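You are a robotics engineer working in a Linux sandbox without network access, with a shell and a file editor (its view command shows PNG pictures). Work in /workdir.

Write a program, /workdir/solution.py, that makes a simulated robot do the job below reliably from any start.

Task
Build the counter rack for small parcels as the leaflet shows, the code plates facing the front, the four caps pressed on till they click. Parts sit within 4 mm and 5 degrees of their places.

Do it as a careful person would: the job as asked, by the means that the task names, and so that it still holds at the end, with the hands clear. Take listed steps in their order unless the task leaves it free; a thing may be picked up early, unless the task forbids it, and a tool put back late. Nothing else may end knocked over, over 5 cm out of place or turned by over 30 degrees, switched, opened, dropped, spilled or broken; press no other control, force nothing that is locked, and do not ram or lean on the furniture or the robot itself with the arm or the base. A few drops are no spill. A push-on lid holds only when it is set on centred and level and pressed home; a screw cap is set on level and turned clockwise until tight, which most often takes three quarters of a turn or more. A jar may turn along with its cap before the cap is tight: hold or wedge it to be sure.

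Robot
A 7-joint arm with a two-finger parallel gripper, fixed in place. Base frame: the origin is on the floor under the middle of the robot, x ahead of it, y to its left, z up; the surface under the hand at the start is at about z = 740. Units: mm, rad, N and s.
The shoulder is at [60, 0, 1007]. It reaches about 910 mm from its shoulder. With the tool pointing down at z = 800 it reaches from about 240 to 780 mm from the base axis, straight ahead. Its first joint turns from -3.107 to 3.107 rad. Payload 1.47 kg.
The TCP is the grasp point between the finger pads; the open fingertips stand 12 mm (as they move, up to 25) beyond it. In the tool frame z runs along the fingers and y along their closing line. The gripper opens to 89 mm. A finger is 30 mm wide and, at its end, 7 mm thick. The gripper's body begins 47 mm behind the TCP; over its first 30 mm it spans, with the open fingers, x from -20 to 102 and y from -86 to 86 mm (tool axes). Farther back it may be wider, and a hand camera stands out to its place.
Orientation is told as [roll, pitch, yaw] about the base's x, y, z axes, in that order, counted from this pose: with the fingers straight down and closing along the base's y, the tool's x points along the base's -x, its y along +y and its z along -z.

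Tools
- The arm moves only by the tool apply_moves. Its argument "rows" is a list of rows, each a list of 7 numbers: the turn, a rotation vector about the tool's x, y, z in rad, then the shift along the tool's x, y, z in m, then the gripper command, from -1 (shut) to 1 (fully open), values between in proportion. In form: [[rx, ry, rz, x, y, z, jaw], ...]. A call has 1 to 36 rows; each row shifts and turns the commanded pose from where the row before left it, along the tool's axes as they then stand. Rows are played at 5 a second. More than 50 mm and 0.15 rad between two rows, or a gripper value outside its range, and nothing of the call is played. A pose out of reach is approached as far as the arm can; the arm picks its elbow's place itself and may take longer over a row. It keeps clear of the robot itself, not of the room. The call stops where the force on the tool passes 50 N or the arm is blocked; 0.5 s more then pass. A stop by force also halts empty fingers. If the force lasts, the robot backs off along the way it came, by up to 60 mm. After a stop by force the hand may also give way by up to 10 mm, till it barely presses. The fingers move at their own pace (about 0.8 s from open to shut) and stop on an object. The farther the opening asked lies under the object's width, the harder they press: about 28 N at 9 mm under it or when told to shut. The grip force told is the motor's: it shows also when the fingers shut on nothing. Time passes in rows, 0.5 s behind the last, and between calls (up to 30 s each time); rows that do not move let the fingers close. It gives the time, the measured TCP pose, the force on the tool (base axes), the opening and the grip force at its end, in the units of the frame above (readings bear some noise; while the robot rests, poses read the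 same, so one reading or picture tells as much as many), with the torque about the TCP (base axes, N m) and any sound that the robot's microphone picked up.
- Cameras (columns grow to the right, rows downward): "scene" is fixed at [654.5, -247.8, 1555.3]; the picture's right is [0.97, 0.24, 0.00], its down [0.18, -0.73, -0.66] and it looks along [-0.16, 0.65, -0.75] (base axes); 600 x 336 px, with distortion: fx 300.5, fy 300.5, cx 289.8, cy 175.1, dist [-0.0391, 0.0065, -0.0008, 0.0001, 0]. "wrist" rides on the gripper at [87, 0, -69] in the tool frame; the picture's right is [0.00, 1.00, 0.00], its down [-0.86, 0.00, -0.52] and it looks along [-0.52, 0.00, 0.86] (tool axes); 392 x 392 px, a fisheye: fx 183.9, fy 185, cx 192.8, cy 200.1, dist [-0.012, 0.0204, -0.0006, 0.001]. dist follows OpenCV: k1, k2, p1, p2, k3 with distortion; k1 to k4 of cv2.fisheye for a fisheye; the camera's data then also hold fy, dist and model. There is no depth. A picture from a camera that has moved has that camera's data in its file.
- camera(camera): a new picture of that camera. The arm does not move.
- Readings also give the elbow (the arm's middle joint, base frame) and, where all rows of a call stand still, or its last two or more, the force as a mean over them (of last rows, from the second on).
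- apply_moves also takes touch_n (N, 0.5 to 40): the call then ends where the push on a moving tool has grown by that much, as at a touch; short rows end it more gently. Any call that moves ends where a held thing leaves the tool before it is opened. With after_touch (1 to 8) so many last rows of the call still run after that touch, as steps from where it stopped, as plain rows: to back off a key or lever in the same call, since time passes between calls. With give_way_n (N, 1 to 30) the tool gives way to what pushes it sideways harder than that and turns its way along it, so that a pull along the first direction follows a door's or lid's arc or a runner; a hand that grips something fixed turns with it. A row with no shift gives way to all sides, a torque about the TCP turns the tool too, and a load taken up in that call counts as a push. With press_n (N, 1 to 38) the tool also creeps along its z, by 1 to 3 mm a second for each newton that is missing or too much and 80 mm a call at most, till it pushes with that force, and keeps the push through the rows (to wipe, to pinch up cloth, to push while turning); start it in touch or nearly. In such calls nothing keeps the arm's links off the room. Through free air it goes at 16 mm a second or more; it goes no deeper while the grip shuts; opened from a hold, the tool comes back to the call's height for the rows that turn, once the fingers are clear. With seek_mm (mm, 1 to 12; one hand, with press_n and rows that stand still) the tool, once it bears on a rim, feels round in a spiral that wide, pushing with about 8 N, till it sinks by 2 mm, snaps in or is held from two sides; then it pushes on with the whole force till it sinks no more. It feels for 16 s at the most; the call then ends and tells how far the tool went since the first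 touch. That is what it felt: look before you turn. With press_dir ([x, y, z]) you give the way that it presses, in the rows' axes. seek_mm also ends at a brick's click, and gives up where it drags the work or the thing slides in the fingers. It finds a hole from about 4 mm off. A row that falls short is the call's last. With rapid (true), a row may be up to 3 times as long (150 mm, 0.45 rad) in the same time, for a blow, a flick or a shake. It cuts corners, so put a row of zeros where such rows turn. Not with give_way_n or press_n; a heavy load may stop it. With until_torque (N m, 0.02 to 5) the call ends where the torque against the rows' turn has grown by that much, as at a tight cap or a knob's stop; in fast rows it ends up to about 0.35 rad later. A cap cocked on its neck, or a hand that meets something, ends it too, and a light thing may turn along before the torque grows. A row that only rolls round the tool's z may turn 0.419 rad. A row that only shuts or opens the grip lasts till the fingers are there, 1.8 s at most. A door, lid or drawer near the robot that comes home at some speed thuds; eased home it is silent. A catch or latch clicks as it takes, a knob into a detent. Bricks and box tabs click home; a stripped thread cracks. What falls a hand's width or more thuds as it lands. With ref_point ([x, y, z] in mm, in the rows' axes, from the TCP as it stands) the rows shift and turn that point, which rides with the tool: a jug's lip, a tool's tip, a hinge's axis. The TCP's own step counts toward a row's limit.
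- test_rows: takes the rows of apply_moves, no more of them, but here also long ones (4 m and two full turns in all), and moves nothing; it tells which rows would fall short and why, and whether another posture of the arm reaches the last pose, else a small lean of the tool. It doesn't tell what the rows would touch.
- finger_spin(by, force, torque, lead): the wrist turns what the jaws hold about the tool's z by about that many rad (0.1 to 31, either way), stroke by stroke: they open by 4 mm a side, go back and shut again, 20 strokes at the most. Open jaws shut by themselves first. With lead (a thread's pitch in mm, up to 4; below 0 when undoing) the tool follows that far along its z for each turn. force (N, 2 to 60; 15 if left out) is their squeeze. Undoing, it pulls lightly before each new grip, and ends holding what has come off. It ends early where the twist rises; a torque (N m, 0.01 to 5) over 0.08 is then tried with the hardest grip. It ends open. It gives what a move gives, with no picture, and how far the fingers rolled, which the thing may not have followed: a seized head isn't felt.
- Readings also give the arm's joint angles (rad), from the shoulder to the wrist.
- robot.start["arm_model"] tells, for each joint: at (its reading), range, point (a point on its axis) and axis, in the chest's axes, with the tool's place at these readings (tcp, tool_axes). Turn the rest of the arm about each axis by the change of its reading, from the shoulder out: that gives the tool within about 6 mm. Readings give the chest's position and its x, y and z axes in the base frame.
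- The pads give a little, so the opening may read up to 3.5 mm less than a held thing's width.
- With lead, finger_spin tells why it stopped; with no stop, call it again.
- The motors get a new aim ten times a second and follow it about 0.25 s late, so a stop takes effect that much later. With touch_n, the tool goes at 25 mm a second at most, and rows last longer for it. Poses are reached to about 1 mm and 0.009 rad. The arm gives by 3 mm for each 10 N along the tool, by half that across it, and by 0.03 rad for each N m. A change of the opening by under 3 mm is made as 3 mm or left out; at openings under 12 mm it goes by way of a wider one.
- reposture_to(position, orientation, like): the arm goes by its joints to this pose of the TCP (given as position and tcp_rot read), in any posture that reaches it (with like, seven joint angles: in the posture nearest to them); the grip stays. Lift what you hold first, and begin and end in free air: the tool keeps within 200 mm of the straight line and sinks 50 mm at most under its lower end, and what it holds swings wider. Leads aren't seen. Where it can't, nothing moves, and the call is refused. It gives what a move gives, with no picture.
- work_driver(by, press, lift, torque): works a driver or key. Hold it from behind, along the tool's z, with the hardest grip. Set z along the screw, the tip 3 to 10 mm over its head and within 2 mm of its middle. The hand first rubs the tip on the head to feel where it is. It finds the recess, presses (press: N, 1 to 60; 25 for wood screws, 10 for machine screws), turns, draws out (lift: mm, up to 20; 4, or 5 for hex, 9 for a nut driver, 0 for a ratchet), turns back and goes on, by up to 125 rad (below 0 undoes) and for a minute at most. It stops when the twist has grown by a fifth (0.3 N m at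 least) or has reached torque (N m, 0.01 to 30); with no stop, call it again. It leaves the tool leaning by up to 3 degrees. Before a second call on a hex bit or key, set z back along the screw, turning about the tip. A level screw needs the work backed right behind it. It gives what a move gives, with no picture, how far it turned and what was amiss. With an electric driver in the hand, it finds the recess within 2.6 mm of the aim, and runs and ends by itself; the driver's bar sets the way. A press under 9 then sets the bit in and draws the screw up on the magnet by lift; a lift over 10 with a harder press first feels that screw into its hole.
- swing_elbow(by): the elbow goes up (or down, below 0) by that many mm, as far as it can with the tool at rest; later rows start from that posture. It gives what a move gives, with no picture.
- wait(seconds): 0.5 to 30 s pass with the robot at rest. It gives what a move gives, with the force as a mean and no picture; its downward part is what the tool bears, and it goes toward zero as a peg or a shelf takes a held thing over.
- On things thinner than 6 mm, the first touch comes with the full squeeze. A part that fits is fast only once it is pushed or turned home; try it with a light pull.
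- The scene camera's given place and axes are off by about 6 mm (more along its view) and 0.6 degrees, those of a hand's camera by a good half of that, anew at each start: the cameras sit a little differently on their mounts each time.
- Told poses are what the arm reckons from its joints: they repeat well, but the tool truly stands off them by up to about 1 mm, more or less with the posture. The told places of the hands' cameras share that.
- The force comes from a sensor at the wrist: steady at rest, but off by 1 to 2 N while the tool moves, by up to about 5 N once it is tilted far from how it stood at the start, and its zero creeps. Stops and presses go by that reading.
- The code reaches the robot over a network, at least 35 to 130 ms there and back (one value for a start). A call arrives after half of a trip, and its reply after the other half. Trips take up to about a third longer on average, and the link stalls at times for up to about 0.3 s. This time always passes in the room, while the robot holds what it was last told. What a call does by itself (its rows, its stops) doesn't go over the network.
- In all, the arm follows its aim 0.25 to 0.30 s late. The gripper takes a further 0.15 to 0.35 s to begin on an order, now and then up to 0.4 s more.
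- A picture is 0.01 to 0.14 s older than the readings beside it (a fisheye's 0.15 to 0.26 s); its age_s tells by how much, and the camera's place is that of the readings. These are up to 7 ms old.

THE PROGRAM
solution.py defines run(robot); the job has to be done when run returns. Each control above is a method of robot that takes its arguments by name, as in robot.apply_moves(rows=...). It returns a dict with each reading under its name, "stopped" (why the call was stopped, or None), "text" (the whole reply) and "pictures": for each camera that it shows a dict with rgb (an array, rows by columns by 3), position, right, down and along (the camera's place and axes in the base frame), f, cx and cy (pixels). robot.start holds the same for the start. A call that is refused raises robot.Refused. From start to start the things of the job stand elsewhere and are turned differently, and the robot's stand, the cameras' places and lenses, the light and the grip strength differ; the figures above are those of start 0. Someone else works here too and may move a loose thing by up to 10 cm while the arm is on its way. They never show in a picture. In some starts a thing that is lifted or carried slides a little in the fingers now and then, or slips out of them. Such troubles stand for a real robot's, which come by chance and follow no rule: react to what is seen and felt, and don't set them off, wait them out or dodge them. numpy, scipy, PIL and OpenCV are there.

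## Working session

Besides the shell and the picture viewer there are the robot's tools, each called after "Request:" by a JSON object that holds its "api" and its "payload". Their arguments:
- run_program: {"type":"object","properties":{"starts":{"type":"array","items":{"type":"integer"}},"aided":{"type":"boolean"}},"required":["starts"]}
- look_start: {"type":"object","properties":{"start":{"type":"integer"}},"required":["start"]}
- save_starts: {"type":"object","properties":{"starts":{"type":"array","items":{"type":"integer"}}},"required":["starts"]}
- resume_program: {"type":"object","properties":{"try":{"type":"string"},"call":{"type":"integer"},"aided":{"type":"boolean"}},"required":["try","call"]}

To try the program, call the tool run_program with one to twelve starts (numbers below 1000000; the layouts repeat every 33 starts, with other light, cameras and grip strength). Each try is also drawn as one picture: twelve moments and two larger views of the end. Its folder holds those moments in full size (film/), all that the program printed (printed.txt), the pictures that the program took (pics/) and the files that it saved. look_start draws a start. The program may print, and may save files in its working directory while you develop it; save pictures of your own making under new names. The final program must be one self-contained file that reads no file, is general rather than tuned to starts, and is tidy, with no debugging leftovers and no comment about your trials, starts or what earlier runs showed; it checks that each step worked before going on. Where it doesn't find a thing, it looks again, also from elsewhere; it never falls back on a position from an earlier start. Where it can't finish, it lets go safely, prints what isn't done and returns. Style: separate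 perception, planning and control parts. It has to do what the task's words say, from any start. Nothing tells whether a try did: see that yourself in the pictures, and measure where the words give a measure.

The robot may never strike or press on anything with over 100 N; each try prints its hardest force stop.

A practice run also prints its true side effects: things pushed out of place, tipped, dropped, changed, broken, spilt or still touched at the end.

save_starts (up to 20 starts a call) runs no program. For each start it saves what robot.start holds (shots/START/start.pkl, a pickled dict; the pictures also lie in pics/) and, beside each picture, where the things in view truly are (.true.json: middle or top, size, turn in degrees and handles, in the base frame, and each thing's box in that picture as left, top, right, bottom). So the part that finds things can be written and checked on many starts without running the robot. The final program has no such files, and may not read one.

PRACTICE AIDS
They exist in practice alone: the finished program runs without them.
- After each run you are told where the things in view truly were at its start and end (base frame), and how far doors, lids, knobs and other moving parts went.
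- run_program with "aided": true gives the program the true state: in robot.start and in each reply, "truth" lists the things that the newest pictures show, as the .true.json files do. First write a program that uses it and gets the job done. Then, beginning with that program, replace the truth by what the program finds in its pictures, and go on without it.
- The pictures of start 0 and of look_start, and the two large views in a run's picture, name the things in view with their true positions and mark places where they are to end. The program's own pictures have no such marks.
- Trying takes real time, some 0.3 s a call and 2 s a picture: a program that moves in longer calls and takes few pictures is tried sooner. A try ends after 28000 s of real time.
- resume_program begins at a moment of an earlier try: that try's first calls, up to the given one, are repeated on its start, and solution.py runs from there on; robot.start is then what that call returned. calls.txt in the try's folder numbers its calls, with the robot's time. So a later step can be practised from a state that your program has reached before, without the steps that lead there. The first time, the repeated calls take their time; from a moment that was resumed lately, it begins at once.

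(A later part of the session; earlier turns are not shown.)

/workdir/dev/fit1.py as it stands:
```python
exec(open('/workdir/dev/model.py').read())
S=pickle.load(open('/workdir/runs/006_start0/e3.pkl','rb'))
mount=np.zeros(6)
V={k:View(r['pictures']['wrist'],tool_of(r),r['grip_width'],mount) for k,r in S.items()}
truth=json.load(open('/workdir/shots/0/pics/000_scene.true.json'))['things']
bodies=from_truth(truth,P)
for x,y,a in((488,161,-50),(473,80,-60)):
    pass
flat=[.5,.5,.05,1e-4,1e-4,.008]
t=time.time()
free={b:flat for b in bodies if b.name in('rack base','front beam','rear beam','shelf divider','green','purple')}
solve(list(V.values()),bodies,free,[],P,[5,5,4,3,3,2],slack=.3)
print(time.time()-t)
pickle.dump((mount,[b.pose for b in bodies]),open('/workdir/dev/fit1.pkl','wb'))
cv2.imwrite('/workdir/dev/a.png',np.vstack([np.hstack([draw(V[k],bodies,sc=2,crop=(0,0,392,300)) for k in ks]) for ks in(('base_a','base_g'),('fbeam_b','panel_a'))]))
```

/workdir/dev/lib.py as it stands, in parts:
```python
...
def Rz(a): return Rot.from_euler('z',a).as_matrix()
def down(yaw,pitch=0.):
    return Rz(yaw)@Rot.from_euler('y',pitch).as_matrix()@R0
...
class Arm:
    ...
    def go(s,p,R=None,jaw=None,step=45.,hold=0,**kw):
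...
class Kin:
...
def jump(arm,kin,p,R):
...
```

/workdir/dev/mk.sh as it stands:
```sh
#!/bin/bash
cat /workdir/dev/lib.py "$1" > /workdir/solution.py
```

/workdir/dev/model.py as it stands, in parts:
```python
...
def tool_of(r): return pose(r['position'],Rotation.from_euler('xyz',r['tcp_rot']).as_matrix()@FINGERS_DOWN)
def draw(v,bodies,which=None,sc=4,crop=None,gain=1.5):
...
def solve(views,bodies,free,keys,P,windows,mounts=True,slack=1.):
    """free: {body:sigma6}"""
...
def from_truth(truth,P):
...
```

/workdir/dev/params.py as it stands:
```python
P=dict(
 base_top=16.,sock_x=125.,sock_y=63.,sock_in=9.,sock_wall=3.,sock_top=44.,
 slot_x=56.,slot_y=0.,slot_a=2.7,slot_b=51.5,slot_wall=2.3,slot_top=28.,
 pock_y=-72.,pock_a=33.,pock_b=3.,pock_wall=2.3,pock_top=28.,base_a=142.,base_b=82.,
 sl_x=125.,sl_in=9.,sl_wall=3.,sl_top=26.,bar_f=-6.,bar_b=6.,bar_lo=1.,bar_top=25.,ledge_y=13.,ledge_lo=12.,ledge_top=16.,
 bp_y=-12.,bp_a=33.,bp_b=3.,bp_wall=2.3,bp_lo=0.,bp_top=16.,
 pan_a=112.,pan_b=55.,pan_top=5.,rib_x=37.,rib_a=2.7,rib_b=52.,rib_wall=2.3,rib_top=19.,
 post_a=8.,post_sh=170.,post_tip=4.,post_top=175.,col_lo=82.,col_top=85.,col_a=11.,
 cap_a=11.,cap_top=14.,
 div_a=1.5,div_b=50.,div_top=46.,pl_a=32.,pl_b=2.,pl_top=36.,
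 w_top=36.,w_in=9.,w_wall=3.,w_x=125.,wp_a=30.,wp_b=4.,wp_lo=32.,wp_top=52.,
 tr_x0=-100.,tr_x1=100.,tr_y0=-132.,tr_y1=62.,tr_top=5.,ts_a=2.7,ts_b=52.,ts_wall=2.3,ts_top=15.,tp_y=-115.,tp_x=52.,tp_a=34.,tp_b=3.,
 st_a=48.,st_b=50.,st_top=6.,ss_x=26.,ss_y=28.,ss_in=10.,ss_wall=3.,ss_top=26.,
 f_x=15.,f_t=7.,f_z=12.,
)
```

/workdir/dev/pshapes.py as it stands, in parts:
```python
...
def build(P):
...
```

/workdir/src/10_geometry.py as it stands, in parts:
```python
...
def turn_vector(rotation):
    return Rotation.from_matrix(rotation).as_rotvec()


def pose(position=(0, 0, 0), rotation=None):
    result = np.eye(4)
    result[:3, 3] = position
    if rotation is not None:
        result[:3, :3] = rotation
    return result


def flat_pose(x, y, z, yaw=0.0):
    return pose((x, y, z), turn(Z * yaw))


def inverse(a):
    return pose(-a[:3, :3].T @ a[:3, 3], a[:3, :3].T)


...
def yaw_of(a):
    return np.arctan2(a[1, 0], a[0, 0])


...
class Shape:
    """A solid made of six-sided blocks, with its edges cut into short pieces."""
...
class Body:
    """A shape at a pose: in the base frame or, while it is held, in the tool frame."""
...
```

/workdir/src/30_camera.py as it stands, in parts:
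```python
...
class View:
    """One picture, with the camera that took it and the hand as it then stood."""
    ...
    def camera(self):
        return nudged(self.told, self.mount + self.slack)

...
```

View /workdir/dev/a.png

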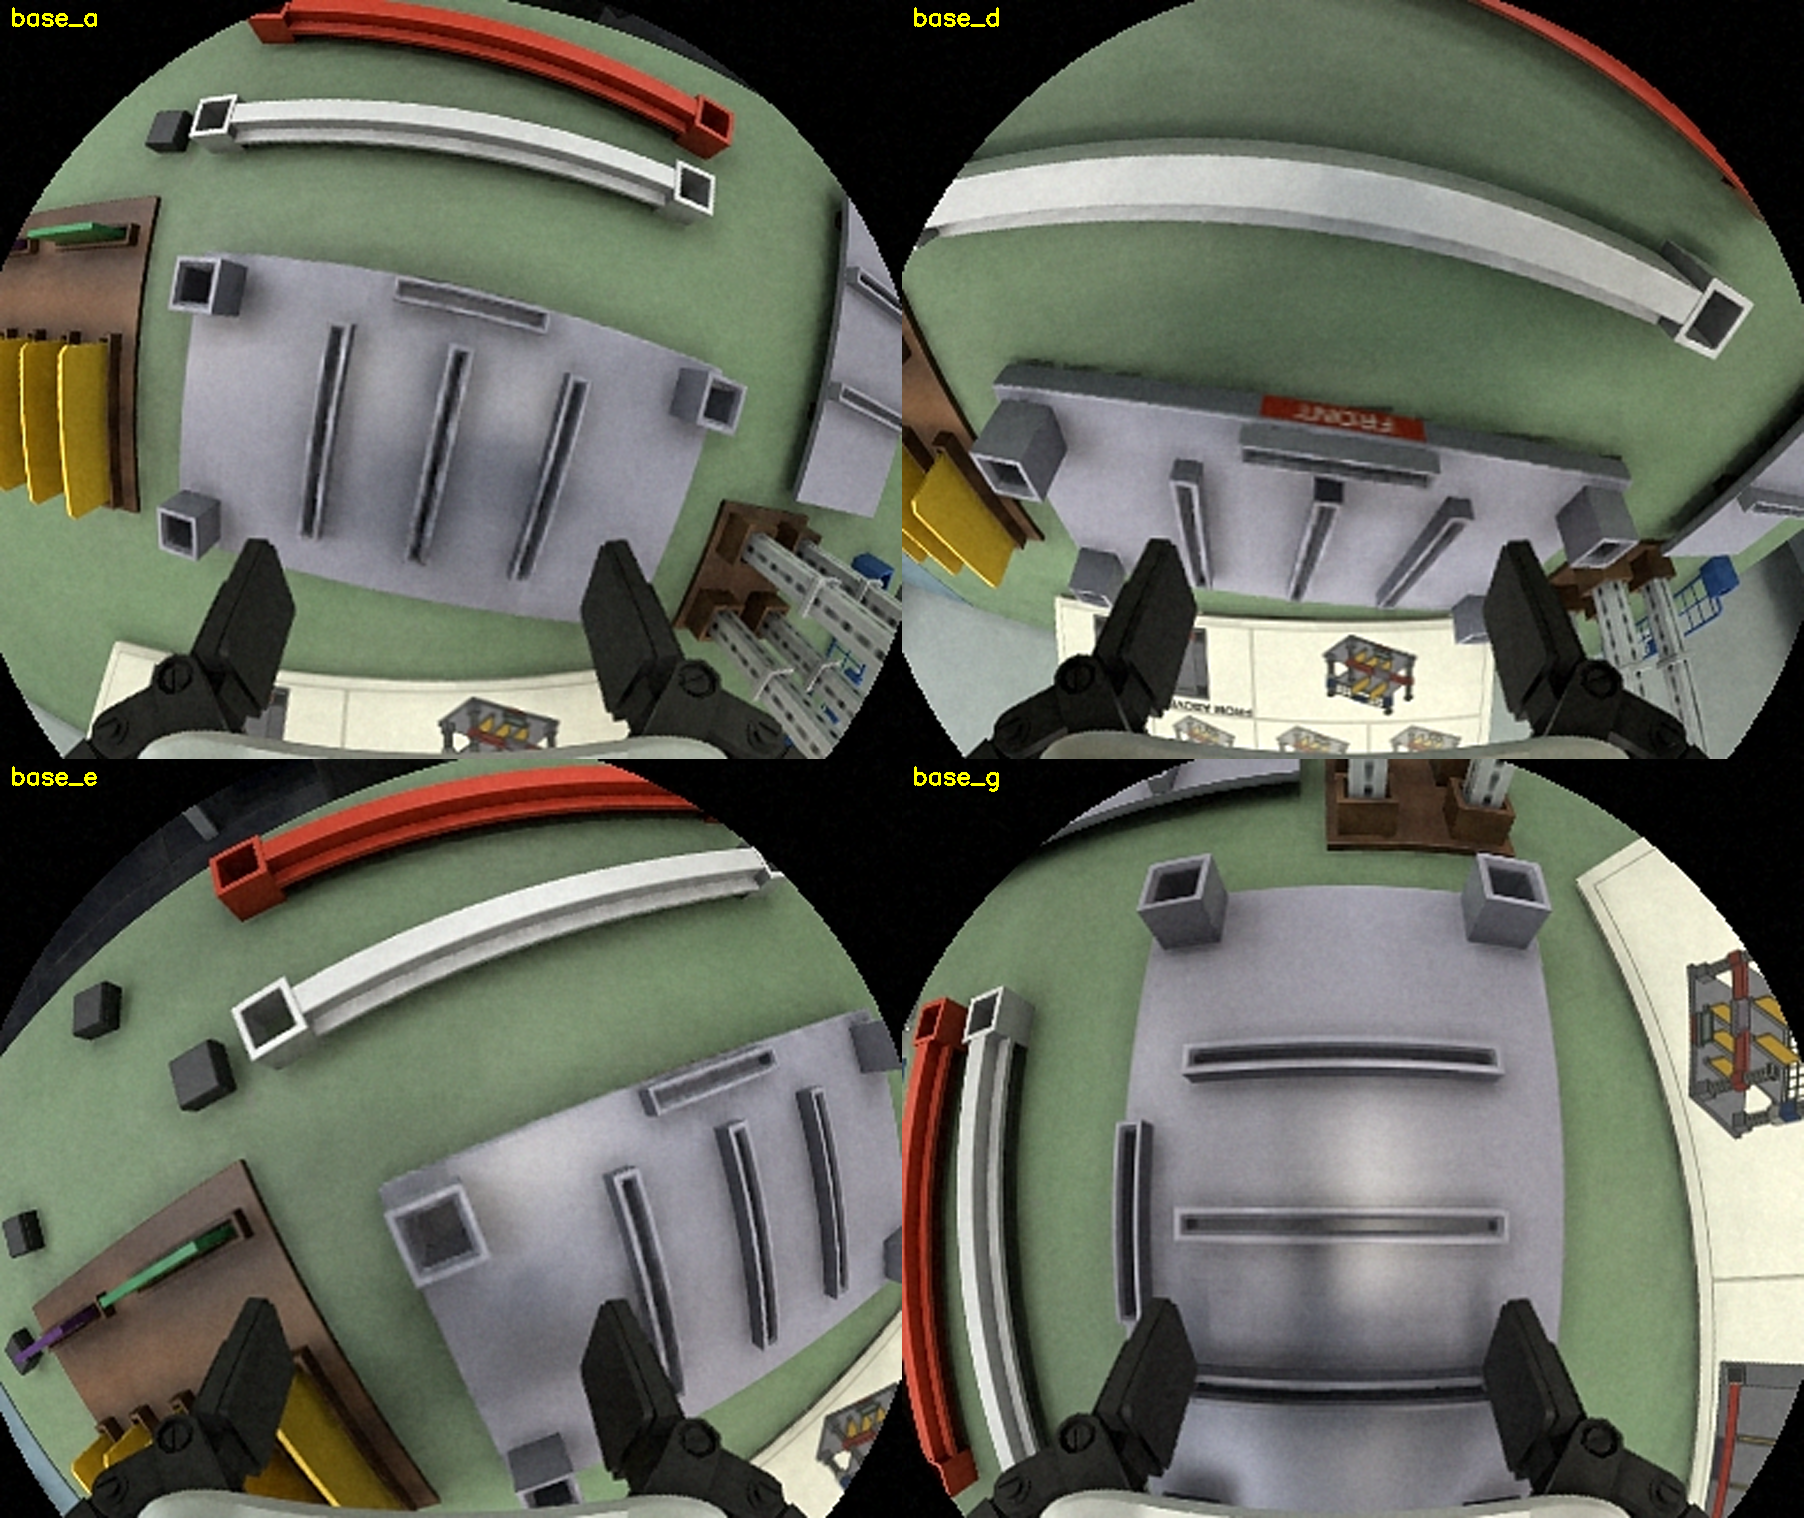

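```bash
cd /workdir; cat >> dev/model.py <<'E'
def told_of(p): return pose(p['position'],Rotation.from_matrix(np.array([p['right'],p['down'],p['along']]).T).as_matrix())
def nominal(start): return inverse(tool_of(start))@told_of(start['pictures']['wrist'])
E
python3 - <<'E'
exec(open('/workdir/dev/model.py').read())
for i in range(0,40,3):
    s=pickle.load(open(f'/workdir/shots/{i}/start.pkl','rb'));n=nominal(s);w=s['pictures']['wrist']
    print(i,np.round(n[:3,3],1),np.round(turn_vector(n[:3,:3]),3),w['f'],w['cx'],w['cy'],w['rgb'].shape,w['model'],s['pictures']['scene']['f'],s['grip_width'])
S=pickle.load(open('/workdir/runs/006_start0/e3.pkl','rb'));print(S['base_a'].keys(),S['base_a']['text'])
E
sed -i "s/^V=.*/N=nominal(pickle.load(open('shots\/0\/start.pkl','rb')));V={k:View(r['pictures']['wrist'],told_of(r['pictures']['wrist'])@inverse(N),88.9,mount) for k,r in S.items()}/" dev/fit1.py; python3 dev/fit1.py
```

```text
0 [ 86.2  -0.6 -69.3] [-0.422 -0.426  1.529] 183.9 192.8 200.1 (392, 392, 3) fisheye 300.5 88.9
3 [ 86.9  -1.5 -69.4] [-0.428 -0.426  1.528] 183.9 192.8 200.1 (392, 392, 3) fisheye 352.6 88.7
6 [ 87.2   0.6 -69. ] [-0.426 -0.426  1.527] 183.9 192.8 200.1 (392, 392, 3) fisheye 310.5 88.7
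9 [ 87.7   0.4 -69.3] [-0.426 -0.426  1.529] 183.9 192.8 200.1 (392, 392, 3) fisheye 322.1 88.7
12 [ 86.8   1.  -69.1] [-0.426 -0.427  1.529] 183.9 192.8 200.1 (392, 392, 3) fisheye 372.0 88.7
15 [ 86.9   1.1 -69.3] [-0.427 -0.427  1.53 ] 183.9 192.8 200.1 (392, 392, 3) fisheye 317.3 88.8
18 [ 85.7   0.1 -69.1] [-0.428 -0.426  1.526] 183.9 192.8 200.1 (392, 392, 3) fisheye 363.5 88.8
21 [ 87.3  -0.1 -69.4] [-0.427 -0.425  1.529] 183.9 192.8 200.1 (392, 392, 3) fisheye 321.0 88.8
24 [ 86.    0.1 -69.5] [-0.426 -0.423  1.528] 183.9 192.8 200.1 (392, 392, 3) fisheye 436.6 88.7
27 [ 87.4   0.7 -69.3] [-0.426 -0.425  1.528] 183.9 192.8 200.1 (392, 392, 3) fisheye 449.5 88.8
30 [ 86.3   1.2 -69.2] [-0.424 -0.426  1.531] 183.9 192.8 200.1 (392, 392, 3) fisheye 318.6 89.0
33 [ 86.    0.8 -69.3] [-0.427 -0.427  1.527] 183.9 192.8 200.1 (392, 392, 3) fisheye 417.1 89.0
36 [ 85.9   0.2 -69.3] [-0.426 -0.425  1.528] 183.9 192.8 200.1 (392, 392, 3) fisheye 340.1 88.7
39 [ 87.4   0.4 -69.4] [-0.425 -0.426  1.527] 183.9 192.8 200.1 (392, 392, 3) fisheye 449.5 88.8
dict_keys(['stopped', 'text', 'taken', 'truth', 'pictures']) taken
5 10215 med 1.506 [ 0.5737 -0.2671 -0.4575  0.0025  0.0032 -0.001 ]
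5 10216 med 0.887 [ 1.4218e+00 -9.3490e-01 -9.2690e-01  1.0000e-04  2.5000e-03 -2.2000e-03]
4 10452 med 0.56 [ 1.8888 -1.5151 -1.2833 -0.0029  0.002  -0.0029]
3 10596 med 0.429 [ 2.0688e+00 -1.6652e+00 -1.3454e+00 -3.6000e-03  1.7000e-03 -3.1000e-03]
3 10640 med 0.415 [ 2.1716e+00 -1.7279e+00 -1.3497e+00 -3.9000e-03  1.4000e-03 -3.1000e-03]
2 10394 med 0.395 [ 2.2041e+00 -1.7645e+00 -1.3454e+00 -4.1000e-03  1.3000e-03 -3.2000e-03]

6.153994798660278
```

View /workdir/dev/a.png

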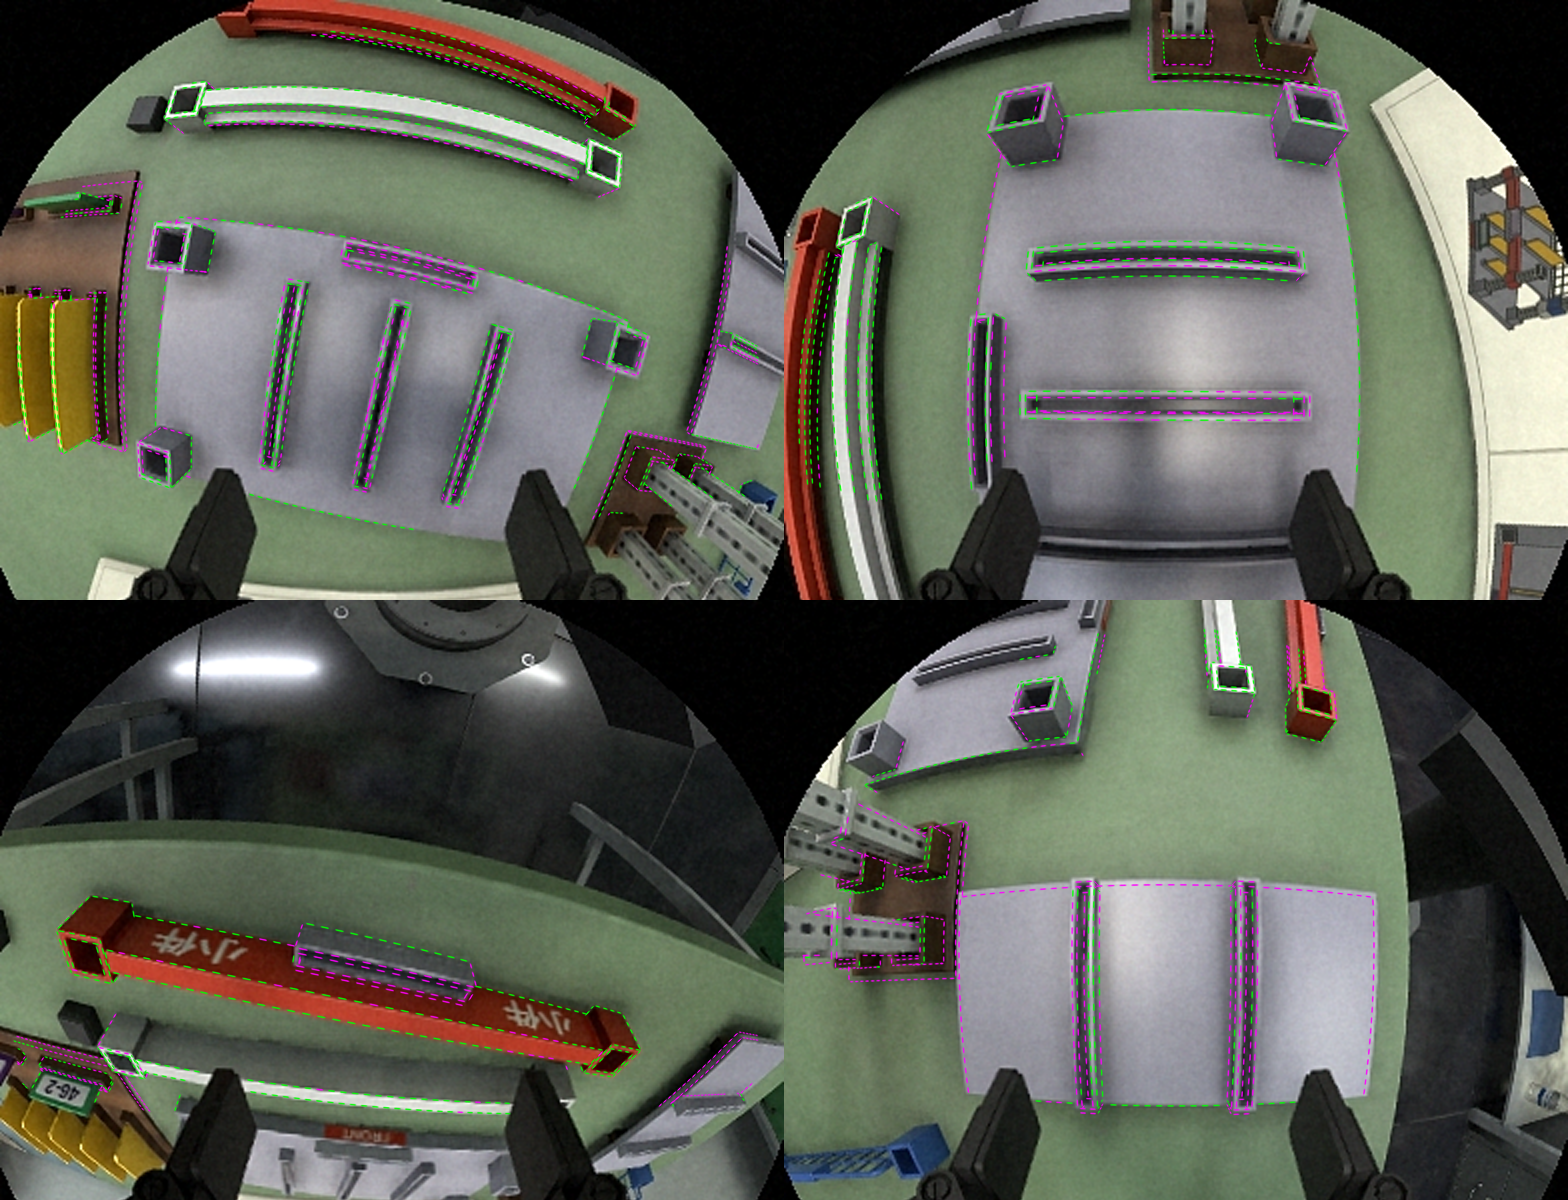

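```bash
cd /workdir; cat > dev/fit2.py <<'E'
exec(open('/workdir/dev/model.py').read())
S=pickle.load(open('/workdir/runs/006_start0/e3.pkl','rb'))
mount,poses=pickle.load(open('/workdir/dev/fit1.pkl','rb'))
N=nominal(pickle.load(open('shots/0/start.pkl','rb')));V={k:View(r['pictures']['wrist'],told_of(r['pictures']['wrist'])@inverse(N),88.9,mount) for k,r in S.items()}
truth=json.load(open('/workdir/shots/0/pics/000_scene.true.json'))['things']
bodies=from_truth(truth,P)
for b,p in zip(bodies,poses):b.pose=p
c=Body('post cap',Shape(build(P)['post cap']),flat_pose(488,161,740,np.radians(-50)));bodies.append(c)
flat=[.5,.5,.05,1e-4,1e-4,.008]
free={b:flat for b in bodies}
for b in bodies:
    if b.name in('rack post','shelf panel'):free[b]=[.5,.5,.4,.002,.002,.008]
keys=[k for k in P if not k.startswith('f_') and k not in('base_a','base_b','div_b','div_top','pl_top','post_top')]
solve(list(V.values()),bodies,free,keys,P,[4,4,3,3,2,2,2,1.5,1.5,1.5])
pickle.dump((mount,[b.pose for b in bodies],P,[v.slack for v in V.values()]),open('/workdir/dev/fit2.pkl','wb'))
for b in bodies:print(b.name,np.round(b.pose[:3,3],1),round(np.degrees(yaw_of(b.pose)),2),end='; ')
print();print(np.round(np.std([v.slack for v in V.values()],0),4))
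cv2.imwrite('/workdir/dev/a.png',np.vstack([np.hstack([draw(V[k],bodies,sc=4,crop=c) for k,c in ks]) for ks in((('post_b',(120,110,270,290)),('wire_b',(140,90,290,270))),(('fbeam_b',(120,140,270,240)),('plate_a',(130,130,280,230))))]))
E
python3 dev/fit2.py
```

```text
4 17588 med 0.636 [ 2.4356e+00 -1.5624e+00 -1.2623e+00 -3.3000e-03  1.1000e-03 -3.6000e-03]
4 17922 med 0.34 [ 2.4367e+00 -1.5065e+00 -1.2882e+00 -3.0000e-03  1.1000e-03 -3.6000e-03]
3 17672 med 0.276 [ 2.4274e+00 -1.5677e+00 -1.3155e+00 -3.4000e-03  1.1000e-03 -3.6000e-03]
3 17782 med 0.256 [ 2.4367e+00 -1.5651e+00 -1.3117e+00 -3.4000e-03  1.1000e-03 -3.6000e-03]
2 17395 med 0.234 [ 2.4287e+00 -1.6066e+00 -1.2960e+00 -3.6000e-03  1.1000e-03 -3.6000e-03]
2 17457 med 0.225 [ 2.4091e+00 -1.6188e+00 -1.2883e+00 -3.6000e-03  1.2000e-03 -3.6000e-03]
2 17406 med 0.221 [ 2.3798e+00 -1.6218e+00 -1.2773e+00 -3.6000e-03  1.3000e-03 -3.5000e-03]
1.5 17175 med 0.209 [ 2.3599e+00 -1.6532e+00 -1.2517e+00 -3.7000e-03  1.3000e-03 -3.6000e-03]
1.5 17183 med 0.201 [ 2.3509e+00 -1.6606e+00 -1.2497e+00 -3.7000e-03  1.4000e-03 -3.6000e-03]
1.5 17183 med 0.198 [ 2.3431e+00 -1.6665e+00 -1.2486e+00 -3.8000e-03  1.4000e-03 -3.6000e-03]
base_top=15.32(0.07), sock_x=125.48(0.04), sock_y=62.25(0.03), sock_in=10.20(0.03), sock_wall=2.48(0.04), sock_top=43.83(0.08), slot_x=56.27(0.03), slot_y=0.12(0.06), slot_a=3.21(0.03), slot_b=52.22(0.06), slot_wall=2.37(0.03), slot_top=26.55(0.08), pock_y=-74.21(0.05), pock_a=33.58(0.11), pock_b=3.40(0.05), pock_wall=2.03(0.07), pock_top=25.79(0.09), sl_x=125.26(0.05), sl_in=8.89(0.04), sl_wall=3.03(0.05), sl_top=25.99(0.07), bar_f=-5.81(0.04), bar_b=5.88(0.04), bar_lo=0.31(0.11), bar_top=25.73(0.07), ledge_y=13.01(0.04), ledge_lo=12.46(0.13), ledge_top=15.67(0.08), bp_y=-12.26(0.07), bp_a=33.74(0.15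), bp_b=2.93(0.06), bp_wall=2.01(0.09), bp_lo=0.57(0.26), bp_top=13.24(0.13), pan_a=112.32(0.09), pan_b=55.33(0.07), pan_top=8.74(0.25), rib_x=38.08(0.04), rib_a=3.12(0.05), rib_b=51.88(0.11), rib_wall=2.60(0.06), rib_top=19.84(0.25), post_a=7.93(0.04), post_sh=171.54(0.41), post_tip=4.00(1.00), col_lo=83.74(0.16), col_top=83.73(0.49), col_a=11.00(0.08), cap_a=11.12(0.05), cap_top=14.75(0.14), div_a=1.61(0.03), pl_a=31.73(0.07), pl_b=1.91(0.05), w_top=33.54(0.41), w_in=8.81(0.18), w_wall=3.29(0.22), w_x=125.18(0.32), wp_a=29.47(0.57), wp_b=3.82(0.23), wp_lo=30.70(0.67), wp_top=50.98(0.44), tr_x0=-97.59(0.08), tr_x1=97.57(0.18), tr_y0=-134.28(0.19), tr_y1=59.84(0.34), tr_top=4.97(0.08), ts_a=3.57(0.04), ts_b=53.48(0.17), ts_wall=2.21(0.05), ts_top=14.41(0.08), tp_y=-115.61(0.17), tp_x=51.92(0.08), tp_a=34.78(0.09), tp_b=4.46(0.06), st_a=45.86(0.10), st_b=48.00(0.09), st_top=5.49(0.11), ss_x=25.93(0.06), ss_y=28.09(0.06), ss_in=10.72(0.09), ss_wall=3.32(0.10), ss_top=27.43(0.11)
rack base [471.1 410.9 740. ] -47.37; rack post [343.6 644.1 746. ] -45.03; rack post [380.5 607.1 746. ] -45.08; rack post [303.8 604.1 745.9] -45.17; rack post [340.7 567.4 746.2] -44.89; front beam [318.4 242.4 740. ] -50.81; rear beam [371.2 279.7 740. ] -44.46; shelf panel [178.5 524.2 753.3] 44.92; wire back [282.6 821.1 740. ] 60.49; shelf divider [628.7 276.  745. ] -45.12; shelf divider [657.2 247.7 745. ] -45.11; shelf divider [685.7 219.6 745. ] -45.1; shelf divider [713.6 191.1 745. ] -45.25; shelf divider [741.9 162.5 745. ] -45.17; green [566.8 174.8 745. ] -45.04; purple [640.4 101.4 745. ] -44.85; tray [685.4 219.4 740. ] -45.11; stand [342.2 605.9 740. ] -45.0; post cap [488.4 159.9 740. ] -50.0; 
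[4.241e-01 3.215e-01 3.573e-01 4.000e-04 6.000e-04 5.000e-04]
```

View /workdir/dev/a.png

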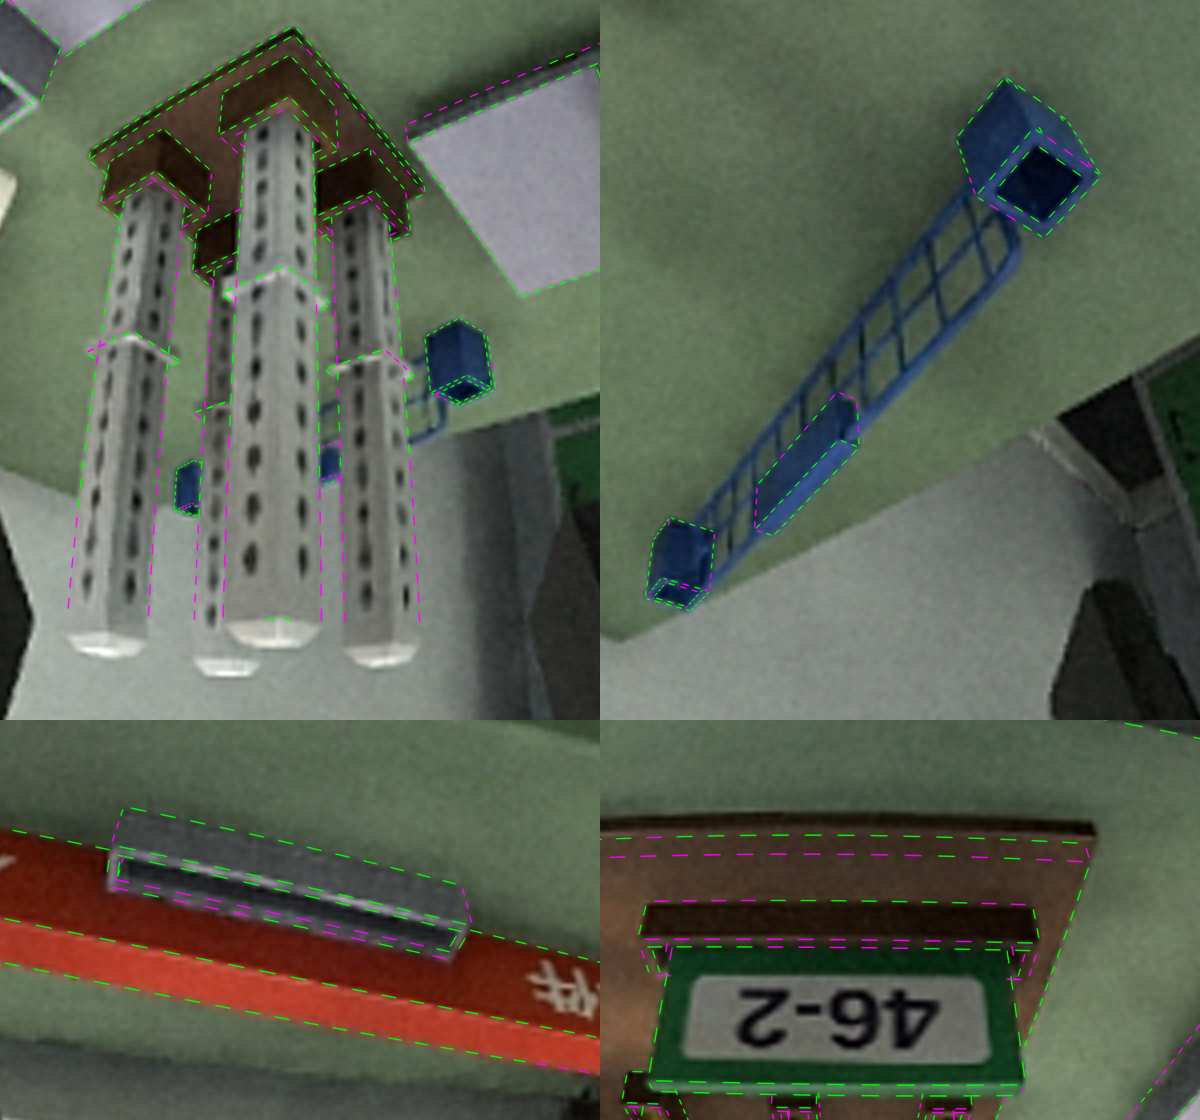

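```bash
cd /workdir; cat > dev/e4.py <<'E'
def run(robot):
    arm=Arm(robot);shots={};kin=Kin(robot.start)
    def say(n,r): print(n,r['clock'],r['position'],r['tcp_rot'],'F',r['force'],r['ft_torque'],'w',r['grip_width'],r['finger_force'],r['stopped'],r['joint angles'])
    def shot(n,cam='wrist'):
        r=robot.camera(camera=cam);r.update({k:v for k,v in arm.last.items() if k not in r});shots[n]=r
    R=down(np.radians(225))
    jump(arm,kin,np.array([560,30,1000.]),R)
    say('a',arm.go([560,30,850],R,hold=2))
    for j in(1,.5,0,-.3,-.6,-.8,-1):
        say(f'jaw{j}',arm.go([560,30,850],R,jaw=j,hold=6));shot(f'jaw{j}')
    for j in(-1,-.6,0,.5,1):
        arm.go([560,30,772],R,jaw=j,hold=4)
        r=arm.go([560,30,745],R,step=3,touch_n=3);say(f'touch{j}',r)
        if j==-1:print(r['text'])
        say('  still',robot.apply_moves(rows=[[0,0,0,0,0,0,j]]*3))
    say('b',arm.go([560,30,1000],R,jaw=1))
    # hand seen by the scene camera
    for k,yaw in enumerate((195,105)):
        R=down(np.radians(yaw));jump(arm,kin,np.array([520,0,1180.]),R);shot(f'hand{k}','scene')
    # post
    R=down(np.radians(225));jump(arm,kin,np.array([340.7,567.4,1010.]),R)
    arm.go([340.7,567.4,960.],R,jaw=-.2,hold=2);shot('post0')
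    say('p1',arm.go([340.7,567.4,912.],R,step=10,touch_n=4))
    say('p2',arm.go([340.7,567.4,912.],R,jaw=-1,hold=6));shot('post1')
    say('p3',arm.go([340.7,567.4,970.],R,step=10,hold=3));shot('post2')
    say('p4',arm.go([400,400,1000.],R,hold=3));shot('post3')
    R2=down(np.radians(200),np.radians(-60))
    say('p5',arm.go([400,300,1100.],R,hold=3))
    say('p5',arm.go([480,0,1200.],R,hold=3));shot('post4','scene')
    say('p6',arm.go([400,400,1000.],R,hold=3))
    a=np.radians(-47.37);S=np.array([471.1,410.9,0])+Rz(a)@[-125.3,-62.2,0]
    R=down(a+np.radians(270))
    say('p7',arm.go(S+[0,0,965],R,hold=2));shot('post5')
    say('p8',arm.go(S+[0,0,900],R,step=4,touch_n=4));shot('post6')
    say('p9',arm.go(arm.p,R,jaw=-.2,hold=5))
    say('p10',arm.go(arm.p+[0,0,60],R,hold=2));shot('post7')
    print([t for t in shots['post7']['truth'] if t['name']=='rack post'])
    # cap
    arm.go([488.4,159.9,1000],down(np.radians(220)));R=arm.R
    arm.go([488.4,159.9,800],R,jaw=-.1,hold=2);shot('cap0')
    say('c1',arm.go([488.4,159.9,767],R,step=5,touch_n=3))
    say('c2',arm.go(arm.p,R,jaw=-1,hold=6))
    say('c3',arm.go([488.4,159.9,1000],R,hold=2));shot('cap1')
    R=down(a+np.radians(270))
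    say('c4',arm.go(S+[0,0,975],R,hold=2));shot('cap2')
    r=arm.go(S+[0,0,930],R,step=3,touch_n=3);say('c5',r);shot('cap3')
    for i in range(8):
        r=arm.go(arm.p-[0,0,1.5],R,hold=3);say('c6',r)
        print([l for l in r['text'].split('\n') if l.split(':')[0] not in r or 'sound' in l],[k for k in r if k not in robot.start])
        if r['force'][2]>32:break
    say('c9',arm.go(arm.p,R,jaw=-.1,hold=5))
    say('c10',arm.go(arm.p+[0,0,60],R,hold=2));shot('cap4')
    print([t for t in shots['cap4']['truth'] if t['name'] in('rack post','post cap')])
    R=down(np.radians(110),np.radians(-15))
    jump(arm,kin,np.array([170,620,1000.]),R);arm.go([170,680,860.],R,hold=2);shot('wire0')
    R=down(np.radians(20),np.radians(-20));arm.go([170,700,860.],R,hold=2);shot('wire1')
    R=down(np.radians(0),np.radians(-35));arm.go([210,770,830.],R,hold=2);shot('wire2')
    arm.go([170,620,1000.])
    pickle.dump(shots,open('e4.pkl','wb'))
E
dev/mk.sh dev/e4.py
```

```text
(no output)
```

Request:
{"api": "run_program", "payload": {"starts": [0], "aided": true}}

```text
start 0: the program ran to its end; ended at 124 s after 87 calls; force stops 0; side effects: none; picture: runs/007_start0/film.png
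truly, at the start (base frame, mm): rack base middle [470.0, 412.0, 762.0], turned -47.0 degrees; rack post middle [343.0, 644.0, 833.0], turned -45.0 degrees; rack post middle [380.0, 607.0, 833.0], turned -45.0 degrees; rack post middle [303.0, 605.0, 833.0], turned -45.0 degrees; rack post middle [340.0, 568.0, 833.0], turned -45.0 degrees; front beam middle [316.0, 242.0, 753.0], turned -51.0 degrees; rear beam middle [371.0, 281.0, 753.0], turned -44.0 degrees; shelf panel middle [178.0, 525.0, 764.0], turned 45.0 degrees; wire back middle [282.0, 821.0, 766.0], turned 61.0 degrees; shelf divider middle [628.0, 277.0, 768.0], turned -45.0 degrees; shelf divider middle [656.0, 249.0, 768.0], turned -45.0 degrees; shelf divider middle [684.0, 221.0, 768.0], turned -45.0 degrees; shelf divider middle [713.0, 192.0, 768.0], turned -45.0 degrees; shelf divider middle [741.0, 164.0, 768.0], turned -45.0 degrees; code plate middle [566.0, 176.0, 763.0], turned -45.0 degrees; code plate middle [640.0, 103.0, 763.0], turned -45.0 degrees
truly, at the end (base frame, mm): rack base middle [470.0, 412.0, 762.0], turned -47.0 degrees; rack post middle [343.0, 644.0, 833.0], turned -45.0 degrees; rack post middle [380.0, 607.0, 833.0], turned -45.0 degrees; rack post middle [303.0, 605.0, 833.0], turned -45.0 degrees; rack post middle [340.0, 462.0, 843.0], turned -47.0 degrees; front beam middle [316.0, 242.0, 753.0], turned -51.0 degrees; rear beam middle [379.0, 273.0, 753.0], turned -44.0 degrees; shelf panel middle [178.0, 525.0, 764.0], turned 45.0 degrees; wire back middle [282.0, 821.0, 766.0], turned 61.0 degrees; shelf divider middle [628.0, 277.0, 768.0], turned -45.0 degrees; shelf divider middle [656.0, 249.0, 768.0], turned -45.0 degrees; shelf divider middle [684.0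, 221.0, 768.0], turned -45.0 degrees; shelf divider middle [713.0, 192.0, 768.0], turned -45.0 degrees; shelf divider middle [741.0, 164.0, 768.0], turned -45.0 degrees; code plate middle [566.0, 176.0, 763.0], turned -45.0 degrees; code plate middle [640.0, 103.0, 763.0], turned -45.0 degrees
9]
[] ['mean force', "joints allow a turn about the tool's z of"]
c6 102.1 [341.8, 461.4, 955.7] [-0.002, 0.003, -2.391] F [-0.1, -0.5, 5.3] [-0.03, 0.01, 0.0] w 0.0 22.4 None [1.021, 0.243, 0.002, 1.77, 0.002, 1.126, 0.271]
[] ['mean force', "joints allow a turn about the tool's z of"]
c6 103.5 [341.4, 461.0, 955.6] [0.003, 0.002, -2.4] F [-0.1, -0.4, 6.2] [-0.02, 0.04, 0.02] w 0.0 22.5 None [1.025, 0.243, 0.0, 1.77, -0.005, 1.127, 0.284]
[] ['mean force', "joints allow a turn about the tool's z of"]
c6 105.0 [342.2, 462.4, 955.8] [0.003, 0.004, -2.4] F [-0.3, -0.6, 8.8] [-0.04, 0.02, 0.01] w 0.0 22.5 None [1.025, 0.246, 0.0, 1.766, -0.005, 1.126, 0.284]
[] ['mean force', "joints allow a turn about the tool's z of"]
c6 106.5 [342.2, 462.2, 955.8] [-0.003, 0.003, -2.391] F [-0.2, -1.2, 11.5] [-0.03, 0.02, 0.0] w 0.0 21.9 None [1.019, 0.244, 0.002, 1.77, 0.002, 1.124, 0.271]
[] ['mean force', "joints allow a turn about the tool's z of"]
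c6 107.9 [342.8, 462.5, 955.7] [-0.002, 0.0, -2.4] F [-0.2, -0.9, 12.9] [-0.08, 0.04, 0.01] w 0.0 21.9 None [1.021, 0.25, 0.002, 1.761, 0.002, 1.129, 0.279]
[] ['mean force', "joints allow a turn about the tool's z of"]
c6 109.4 [342.9, 462.5, 955.7] [-0.004, 0.003, -2.402] F [-0.2, -1.1, 15.2] [-0.1, 0.05, 0.01] w 0.0 22.1 None [1.019, 0.248, 0.002, 1.765, 0.002, 1.126, 0.279]
[] ['mean force', "joints allow a turn about the tool's z of"]
c6 110.9 [343.0, 462.9, 955.7] [0.004, -0.002, -2.393] F [-0.4, -1.4, 17.0] [-0.04, 0.06, 0.01] w 0.0 22.2 None [1.021, 0.255, 0.002, 1.754, -0.005, 1.136, 0.276]
[] ['mean force', "joints allow a turn about the tool's z of"]
c9 113.2 [341.2, 460.8, 944.0] [0.007, -0.012, -2.401] F [0.1, -0.1, 0.1] [0.02, 0.01, 0.0] w 40.2 0.1 None [1.019, 0.262, 0.005, 1.775, -0.005, 1.119, 0.286]
c10 114.6 [341.4, 460.4, 1003.6] [-0.002, 0.002, -2.391] F [-0.2, 0.0, 0.0] [0.0, -0.04, 0.0] w 40.2 0.1 None [1.009, 0.213, 0.014, 1.67, -0.002, 1.255, 0.274]
[{'name': 'rack post', 'centre': [343.0, 644.0, 833.0], 'size': [22.0, 22.0, 175.0], 'yaw': -45.0, 'tilt': 0, 'foot_top_z': [746.0, 921.0]}, {'name': 'rack post', 'centre': [380.0, 607.0, 833.0], 'size': [22.0, 22.0, 175.0], 'yaw': -45.0, 'tilt': 0, 'foot_top_z': [746.0, 921.0]}, {'name': 'rack post', 'centre': [303.0, 605.0, 833.0], 'size': [22.0, 22.0, 175.0], 'yaw': -45.0, 'tilt': 0, 'foot_top_z': [746.0, 921.0]}, {'name': 'rack post', 'centre': [340.0, 462.0, 843.0], 'size': [22.0, 22.0, 175.0], 'yaw': -47.0, 'tilt': 0, 'foot_top_z': [756.0, 931.0]}]
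```

```bash
cd /workdir; head -c 6500 runs/007_start0/printed.txt | cut -c1-170 | grep -v "^\[\]" | head -60; python3 - <<'E'
exec(open('/workdir/dev/model.py').read())
S=pickle.load(open('/workdir/runs/007_start0/e4.pkl','rb'))
print([ (k,np.round((inverse(tool_of(r))@told_of(r['pictures']['wrist']))[:3,3],1).tolist()) for k,r in S.items() if 'wrist' in r['pictures']][:16])
def tile(n,c=(70,110,320,360),sc=1.8):
    p=list(S[n]['pictures'].values())[0]
    im=p['rgb'][c[1]:c[3],c[0]:c[2],::-1]
    im=cv2.resize(np.clip(im*1.6,0,255).astype(np.uint8),(450,450),interpolation=cv2.INTER_CUBIC)
    cv2.putText(im,str(n),(10,25),0,.7,(0,255,255),2);return im
t=[tile(n) for n in 'jaw0 jaw-0.6 jaw-1 post1 post5 post7 cap0 cap1 wire2'.split()]
cv2.imwrite('dev/a.png',np.vstack([np.hstack(t[i:i+3]) for i in range(0,9,3)]))
E
```

```text
a 4.6 [559.9, 29.6, 850.3] [0.003, -0.002, -2.356] F [0.1, 0.0, -0.1] [-0.02, 0.02, 0.01] w 88.9 0.1 None [0.052, 0.251, 0.009, 2.084, -0.01, 0.806, -0.717]
jaw1 6.7 [559.9, 29.3, 849.5] [0.005, -0.002, -2.356] F [-0.1, -0.2, -0.2] [0.02, -0.02, 0.01] w 88.9 0.2 None [0.052, 0.251, 0.009, 2.084, -0.01, 0.805, -0.717]
jaw0.5 8.8 [559.6, 30.5, 850.3] [-0.003, 0.002, -2.356] F [-0.2, 0.0, 0.0] [-0.01, -0.02, 0.01] w 66.7 0.1 None [0.049, 0.251, 0.012, 2.082, 0.002, 0.808, -0.726]
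jaw0 11.0 [561.1, 29.6, 850.5] [-0.003, 0.002, -2.356] F [-0.1, -0.1, -0.1] [0.01, -0.01, 0.01] w 44.9 0.1 None [0.047, 0.255, 0.01, 2.077, 0.002, 0.81, -0.728]
jaw-0.3 13.2 [559.3, 30.6, 849.0] [0.005, -0.002, -2.356] F [0.1, -0.1, 0.0] [0.02, 0.01, 0.02] w 30.8 0.0 None [0.054, 0.251, 0.01, 2.087, -0.01, 0.803, -0.714]
jaw-0.6 15.4 [559.7, 29.8, 850.5] [-0.003, 0.002, -2.356] F [-0.1, -0.2, 0.2] [0.02, -0.01, 0.01] w 17.9 0.1 None [0.047, 0.251, 0.012, 2.082, 0.002, 0.81, -0.726]
jaw-0.8 17.6 [560.8, 30.4, 850.5] [-0.003, 0.002, -2.356] F [0.0, -0.1, -0.1] [0.01, 0.0, 0.01] w 8.2 0.0 None [0.047, 0.253, 0.012, 2.077, 0.002, 0.812, -0.726]
jaw-1 19.8 [560.0, 30.1, 849.6] [0.003, -0.003, -2.356] F [-0.2, 0.1, 0.0] [-0.02, -0.04, 0.01] w 0.0 22.4 None [0.052, 0.251, 0.01, 2.084, -0.01, 0.805, -0.716]
touch-1 23.4 [560.3, 29.6, 764.3] [-0.003, 0.002, -2.356] F [0.1, 0.1, 0.4] [-0.03, 0.02, 0.0] w 0.0 23.0 stopped in row 5: the force on the tool changed by as much as wa
clock: 23.4
position: [560.3, 29.6, 764.3]
tcp_rot: [-0.003, 0.002, -2.356]
force: [0.1, 0.1, 0.4]
ft_torque: [-0.03, 0.02, 0.0]
grip_width: 0.0
finger_force: 23.0
joint angles: [0.042, 0.429, 0.016, 2.119, -0.007, 0.597, -0.723]
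elbow: [229.0, 8.1, 1252.1]
joints allow a turn about the tool's z of: [4.538, -2.967]
chest position: [0.0, -0.2, 1006.9]
chest axes: [[1.0, 0.0, 0.0], [0.0, 1.0, 0.0], [0.0, 0.0, 1.0]]
stopped in row 5: the force on the tool changed by as much as was asked; the commanded pose now lies on the row's line, as far along as the tool got
  still 24.6 [560.1, 29.7, 764.3] [-0.003, 0.002, -2.356] F [0.1, -0.3, 0.1] [0.05, 0.01, 0.0] w 0.0 22.5 None [0.042, 0.428, 0.016, 2.119, -0.005, 0.595, -0.723]
touch-0.6 27.8 [559.9, 30.1, 765.6] [0.003, -0.004, -2.356] F [-0.1, 0.2, 0.4] [-0.02, 0.01, 0.01] w 17.9 0.0 stopped in row 4: the force on the tool changed by as much a
  still 29.0 [559.9, 30.1, 765.6] [0.003, -0.004, -2.356] F [-0.2, 0.1, 0.1] [0.0, -0.02, 0.01] w 17.9 0.1 None [0.051, 0.424, 0.01, 2.122, -0.017, 0.595, -0.709]
touch0 32.3 [560.5, 30.3, 764.0] [-0.003, 0.002, -2.358] F [0.3, -0.1, 0.5] [0.01, 0.03, 0.01] w 44.1 0.0 stopped in row 5: the force on the tool changed by as much as wa
  still 33.5 [560.4, 30.2, 764.0] [-0.003, 0.002, -2.356] F [0.1, 0.0, 0.3] [0.0, 0.0, 0.02] w 44.1 0.3 None [0.042, 0.429, 0.017, 2.119, -0.007, 0.593, -0.721]
touch0.5 37.1 [559.9, 30.1, 759.8] [0.003, -0.004, -2.356] F [-0.2, 0.5, 0.7] [-0.03, 0.01, 0.02] w 67.1 1.0 stopped in row 6: the force on the tool changed by as much as
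  still 38.4 [560.0, 30.0, 759.9] [0.003, -0.004, -2.356] F [-0.2, 0.2, 0.3] [0.01, 0.0, 0.01] w 67.1 0.1 None [0.049, 0.438, 0.012, 2.122, -0.019, 0.581, -0.709]
touch1 42.4 [560.6, 29.5, 752.5] [-0.002, 0.005, -2.358] F [-0.1, 0.2, 0.7] [-0.04, -0.01, 0.0] w 88.9 0.0 stopped in row 9: the force on the tool changed by as much as w
  still 43.7 [560.5, 29.5, 752.5] [-0.002, 0.005, -2.356] F [0.1, -0.2, 0.5] [0.02, -0.02, 0.01] w 88.9 0.1 None [0.037, 0.456, 0.021, 2.122, -0.009, 0.562, -0.721]
b 45.7 [559.5, 30.9, 1000.3] [0.005, -0.002, -2.354] F [-0.2, 0.1, 0.2] [-0.03, -0.02, 0.0] w 88.9 0.0 None [0.033, 0.08, 0.033, 1.85, -0.009, 1.208, -0.717]
p1 58.6 [339.9, 567.1, 911.9] [0.0, -0.003, -2.358] F [-0.2, 0.1, 0.0] [-0.02, -0.04, -0.01] w 35.5 0.0 None [1.091, 0.611, 0.03, 1.347, -0.017, 1.187, 0.339]
p2 60.7 [341.0, 567.5, 911.7] [0.005, 0.004, -2.353] F [0.0, 0.1, -0.1] [-0.01, -0.01, 0.0] w 16.0 27.9 None [1.094, 0.609, 0.028, 1.353, -0.024, 1.178, 0.335]
p3 63.3 [340.9, 567.4, 969.9] [0.0, -0.003, -2.361] F [-0.1, 0.1, -0.7] [-0.01, -0.01, 0.0] w 16.0 27.5 None [1.087, 0.59, 0.035, 1.215, -0.019, 1.34, 0.34]
p4 65.7 [400.2, 400.2, 999.2] [-0.003, 0.0, -2.358] F [-0.1, -0.1, -1.0] [0.01, -0.02, 0.0] w 16.0 27.7 None [0.883, 0.168, -0.019, 1.744, 0.009, 1.232, 0.077]
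p5 67.8 [401.1, 299.9, 1100.2] [0.003, 0.0, -2.351] F [0.1, 0.0, -0.8] [-0.01, 0.01, 0.01] w 16.0 28.0 None [0.798, -0.077, -0.072, 1.745, -0.009, 1.473, -0.063]
p5 70.7 [479.0, -0.4, 1198.9] [0.0, 0.001, -2.353] F [0.0, -0.1, -0.9] [0.02, 0.0, 0.0] w 16.0 28.0 None [0.569, -0.122, -0.508, 1.482, -0.059, 1.765, -0.737]
p6 74.3 [401.4, 401.0, 1001.0] [0.0, -0.005, -2.363] F [0.0, -0.2, -0.7] [0.02, 0.0, 0.01] w 16.0 27.4 None [0.859, 0.175, 0.007, 1.728, 0.0, 1.244, 0.087]
p7 76.0 [340.3, 461.2, 965.2] [-0.004, 0.002, -2.396] F [-0.1, 0.2, -0.7] [-0.03, -0.01, 0.01] w 16.0 27.4 None [1.04, 0.232, -0.019, 1.756, 0.007, 1.15, 0.274]
p8 79.5 [340.8, 461.6, 921.8] [-0.002, 0.003, -2.396] F [0.4, 0.0, -0.1] [0.02, -0.02, 0.0] w 16.0 28.3 stopped in row 14: the force on the tool changed by as much as was
p9 81.5 [340.7, 461.6, 921.8] [-0.002, 0.003, -2.396] F [0.1, 0.0, -0.1] [-0.01, 0.01, 0.01] w 35.1 0.1 None [1.033, 0.271, -0.01, 1.833, 0.005, 1.035, 0.276]
p10 83.0 [340.3, 460.9, 981.5] [0.005, -0.002, -2.396] F [0.2, -0.2, 0.0] [0.02, 0.02, 0.01] w 35.1 0.0 None [1.03, 0.227, -0.003, 1.716, -0.003, 1.201, 0.281]
[{'name': 'rack post', 'centre': [343.0, 644.0, 833.0], 'size': [22.0, 22.0, 175.0], 'yaw': -45.0, 'tilt': 0, 'foot_top_z': [746.0, 921.0]}, {'name': 'rack post', 'centre
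[('jaw1', [86.6, 0.4, -69.4]), ('jaw0.5', [86.3, 0.8, -69.6]), ('jaw0', [86.2, 0.7, -69.3]), ('jaw-0.3', [86.3, 0.9, -69.2]), ('jaw-0.6', [86.5, 0.7, -69.4]), ('jaw-0.8', [86.2, 1.0, -69.3]), ('jaw-1', [86.1, 0.6, -69.2]), ('post0', [86.1, 0.2, -68.2]), ('post1', [86.0, 0.7, -69.5]), ('post2', [86.3, 0.9, -69.3]), ('post3', [86.1, 1.1, -69.1]), ('post5', [86.4, 0.7, -69.4]), ('post6', [86.1, 0.8, -69.2]), ('post7', [86.2, 0.9, -69.4]), ('cap0', [86.2, 0.9, -69.2]), ('cap1', [86.7, 1.1, -69.1])]
```

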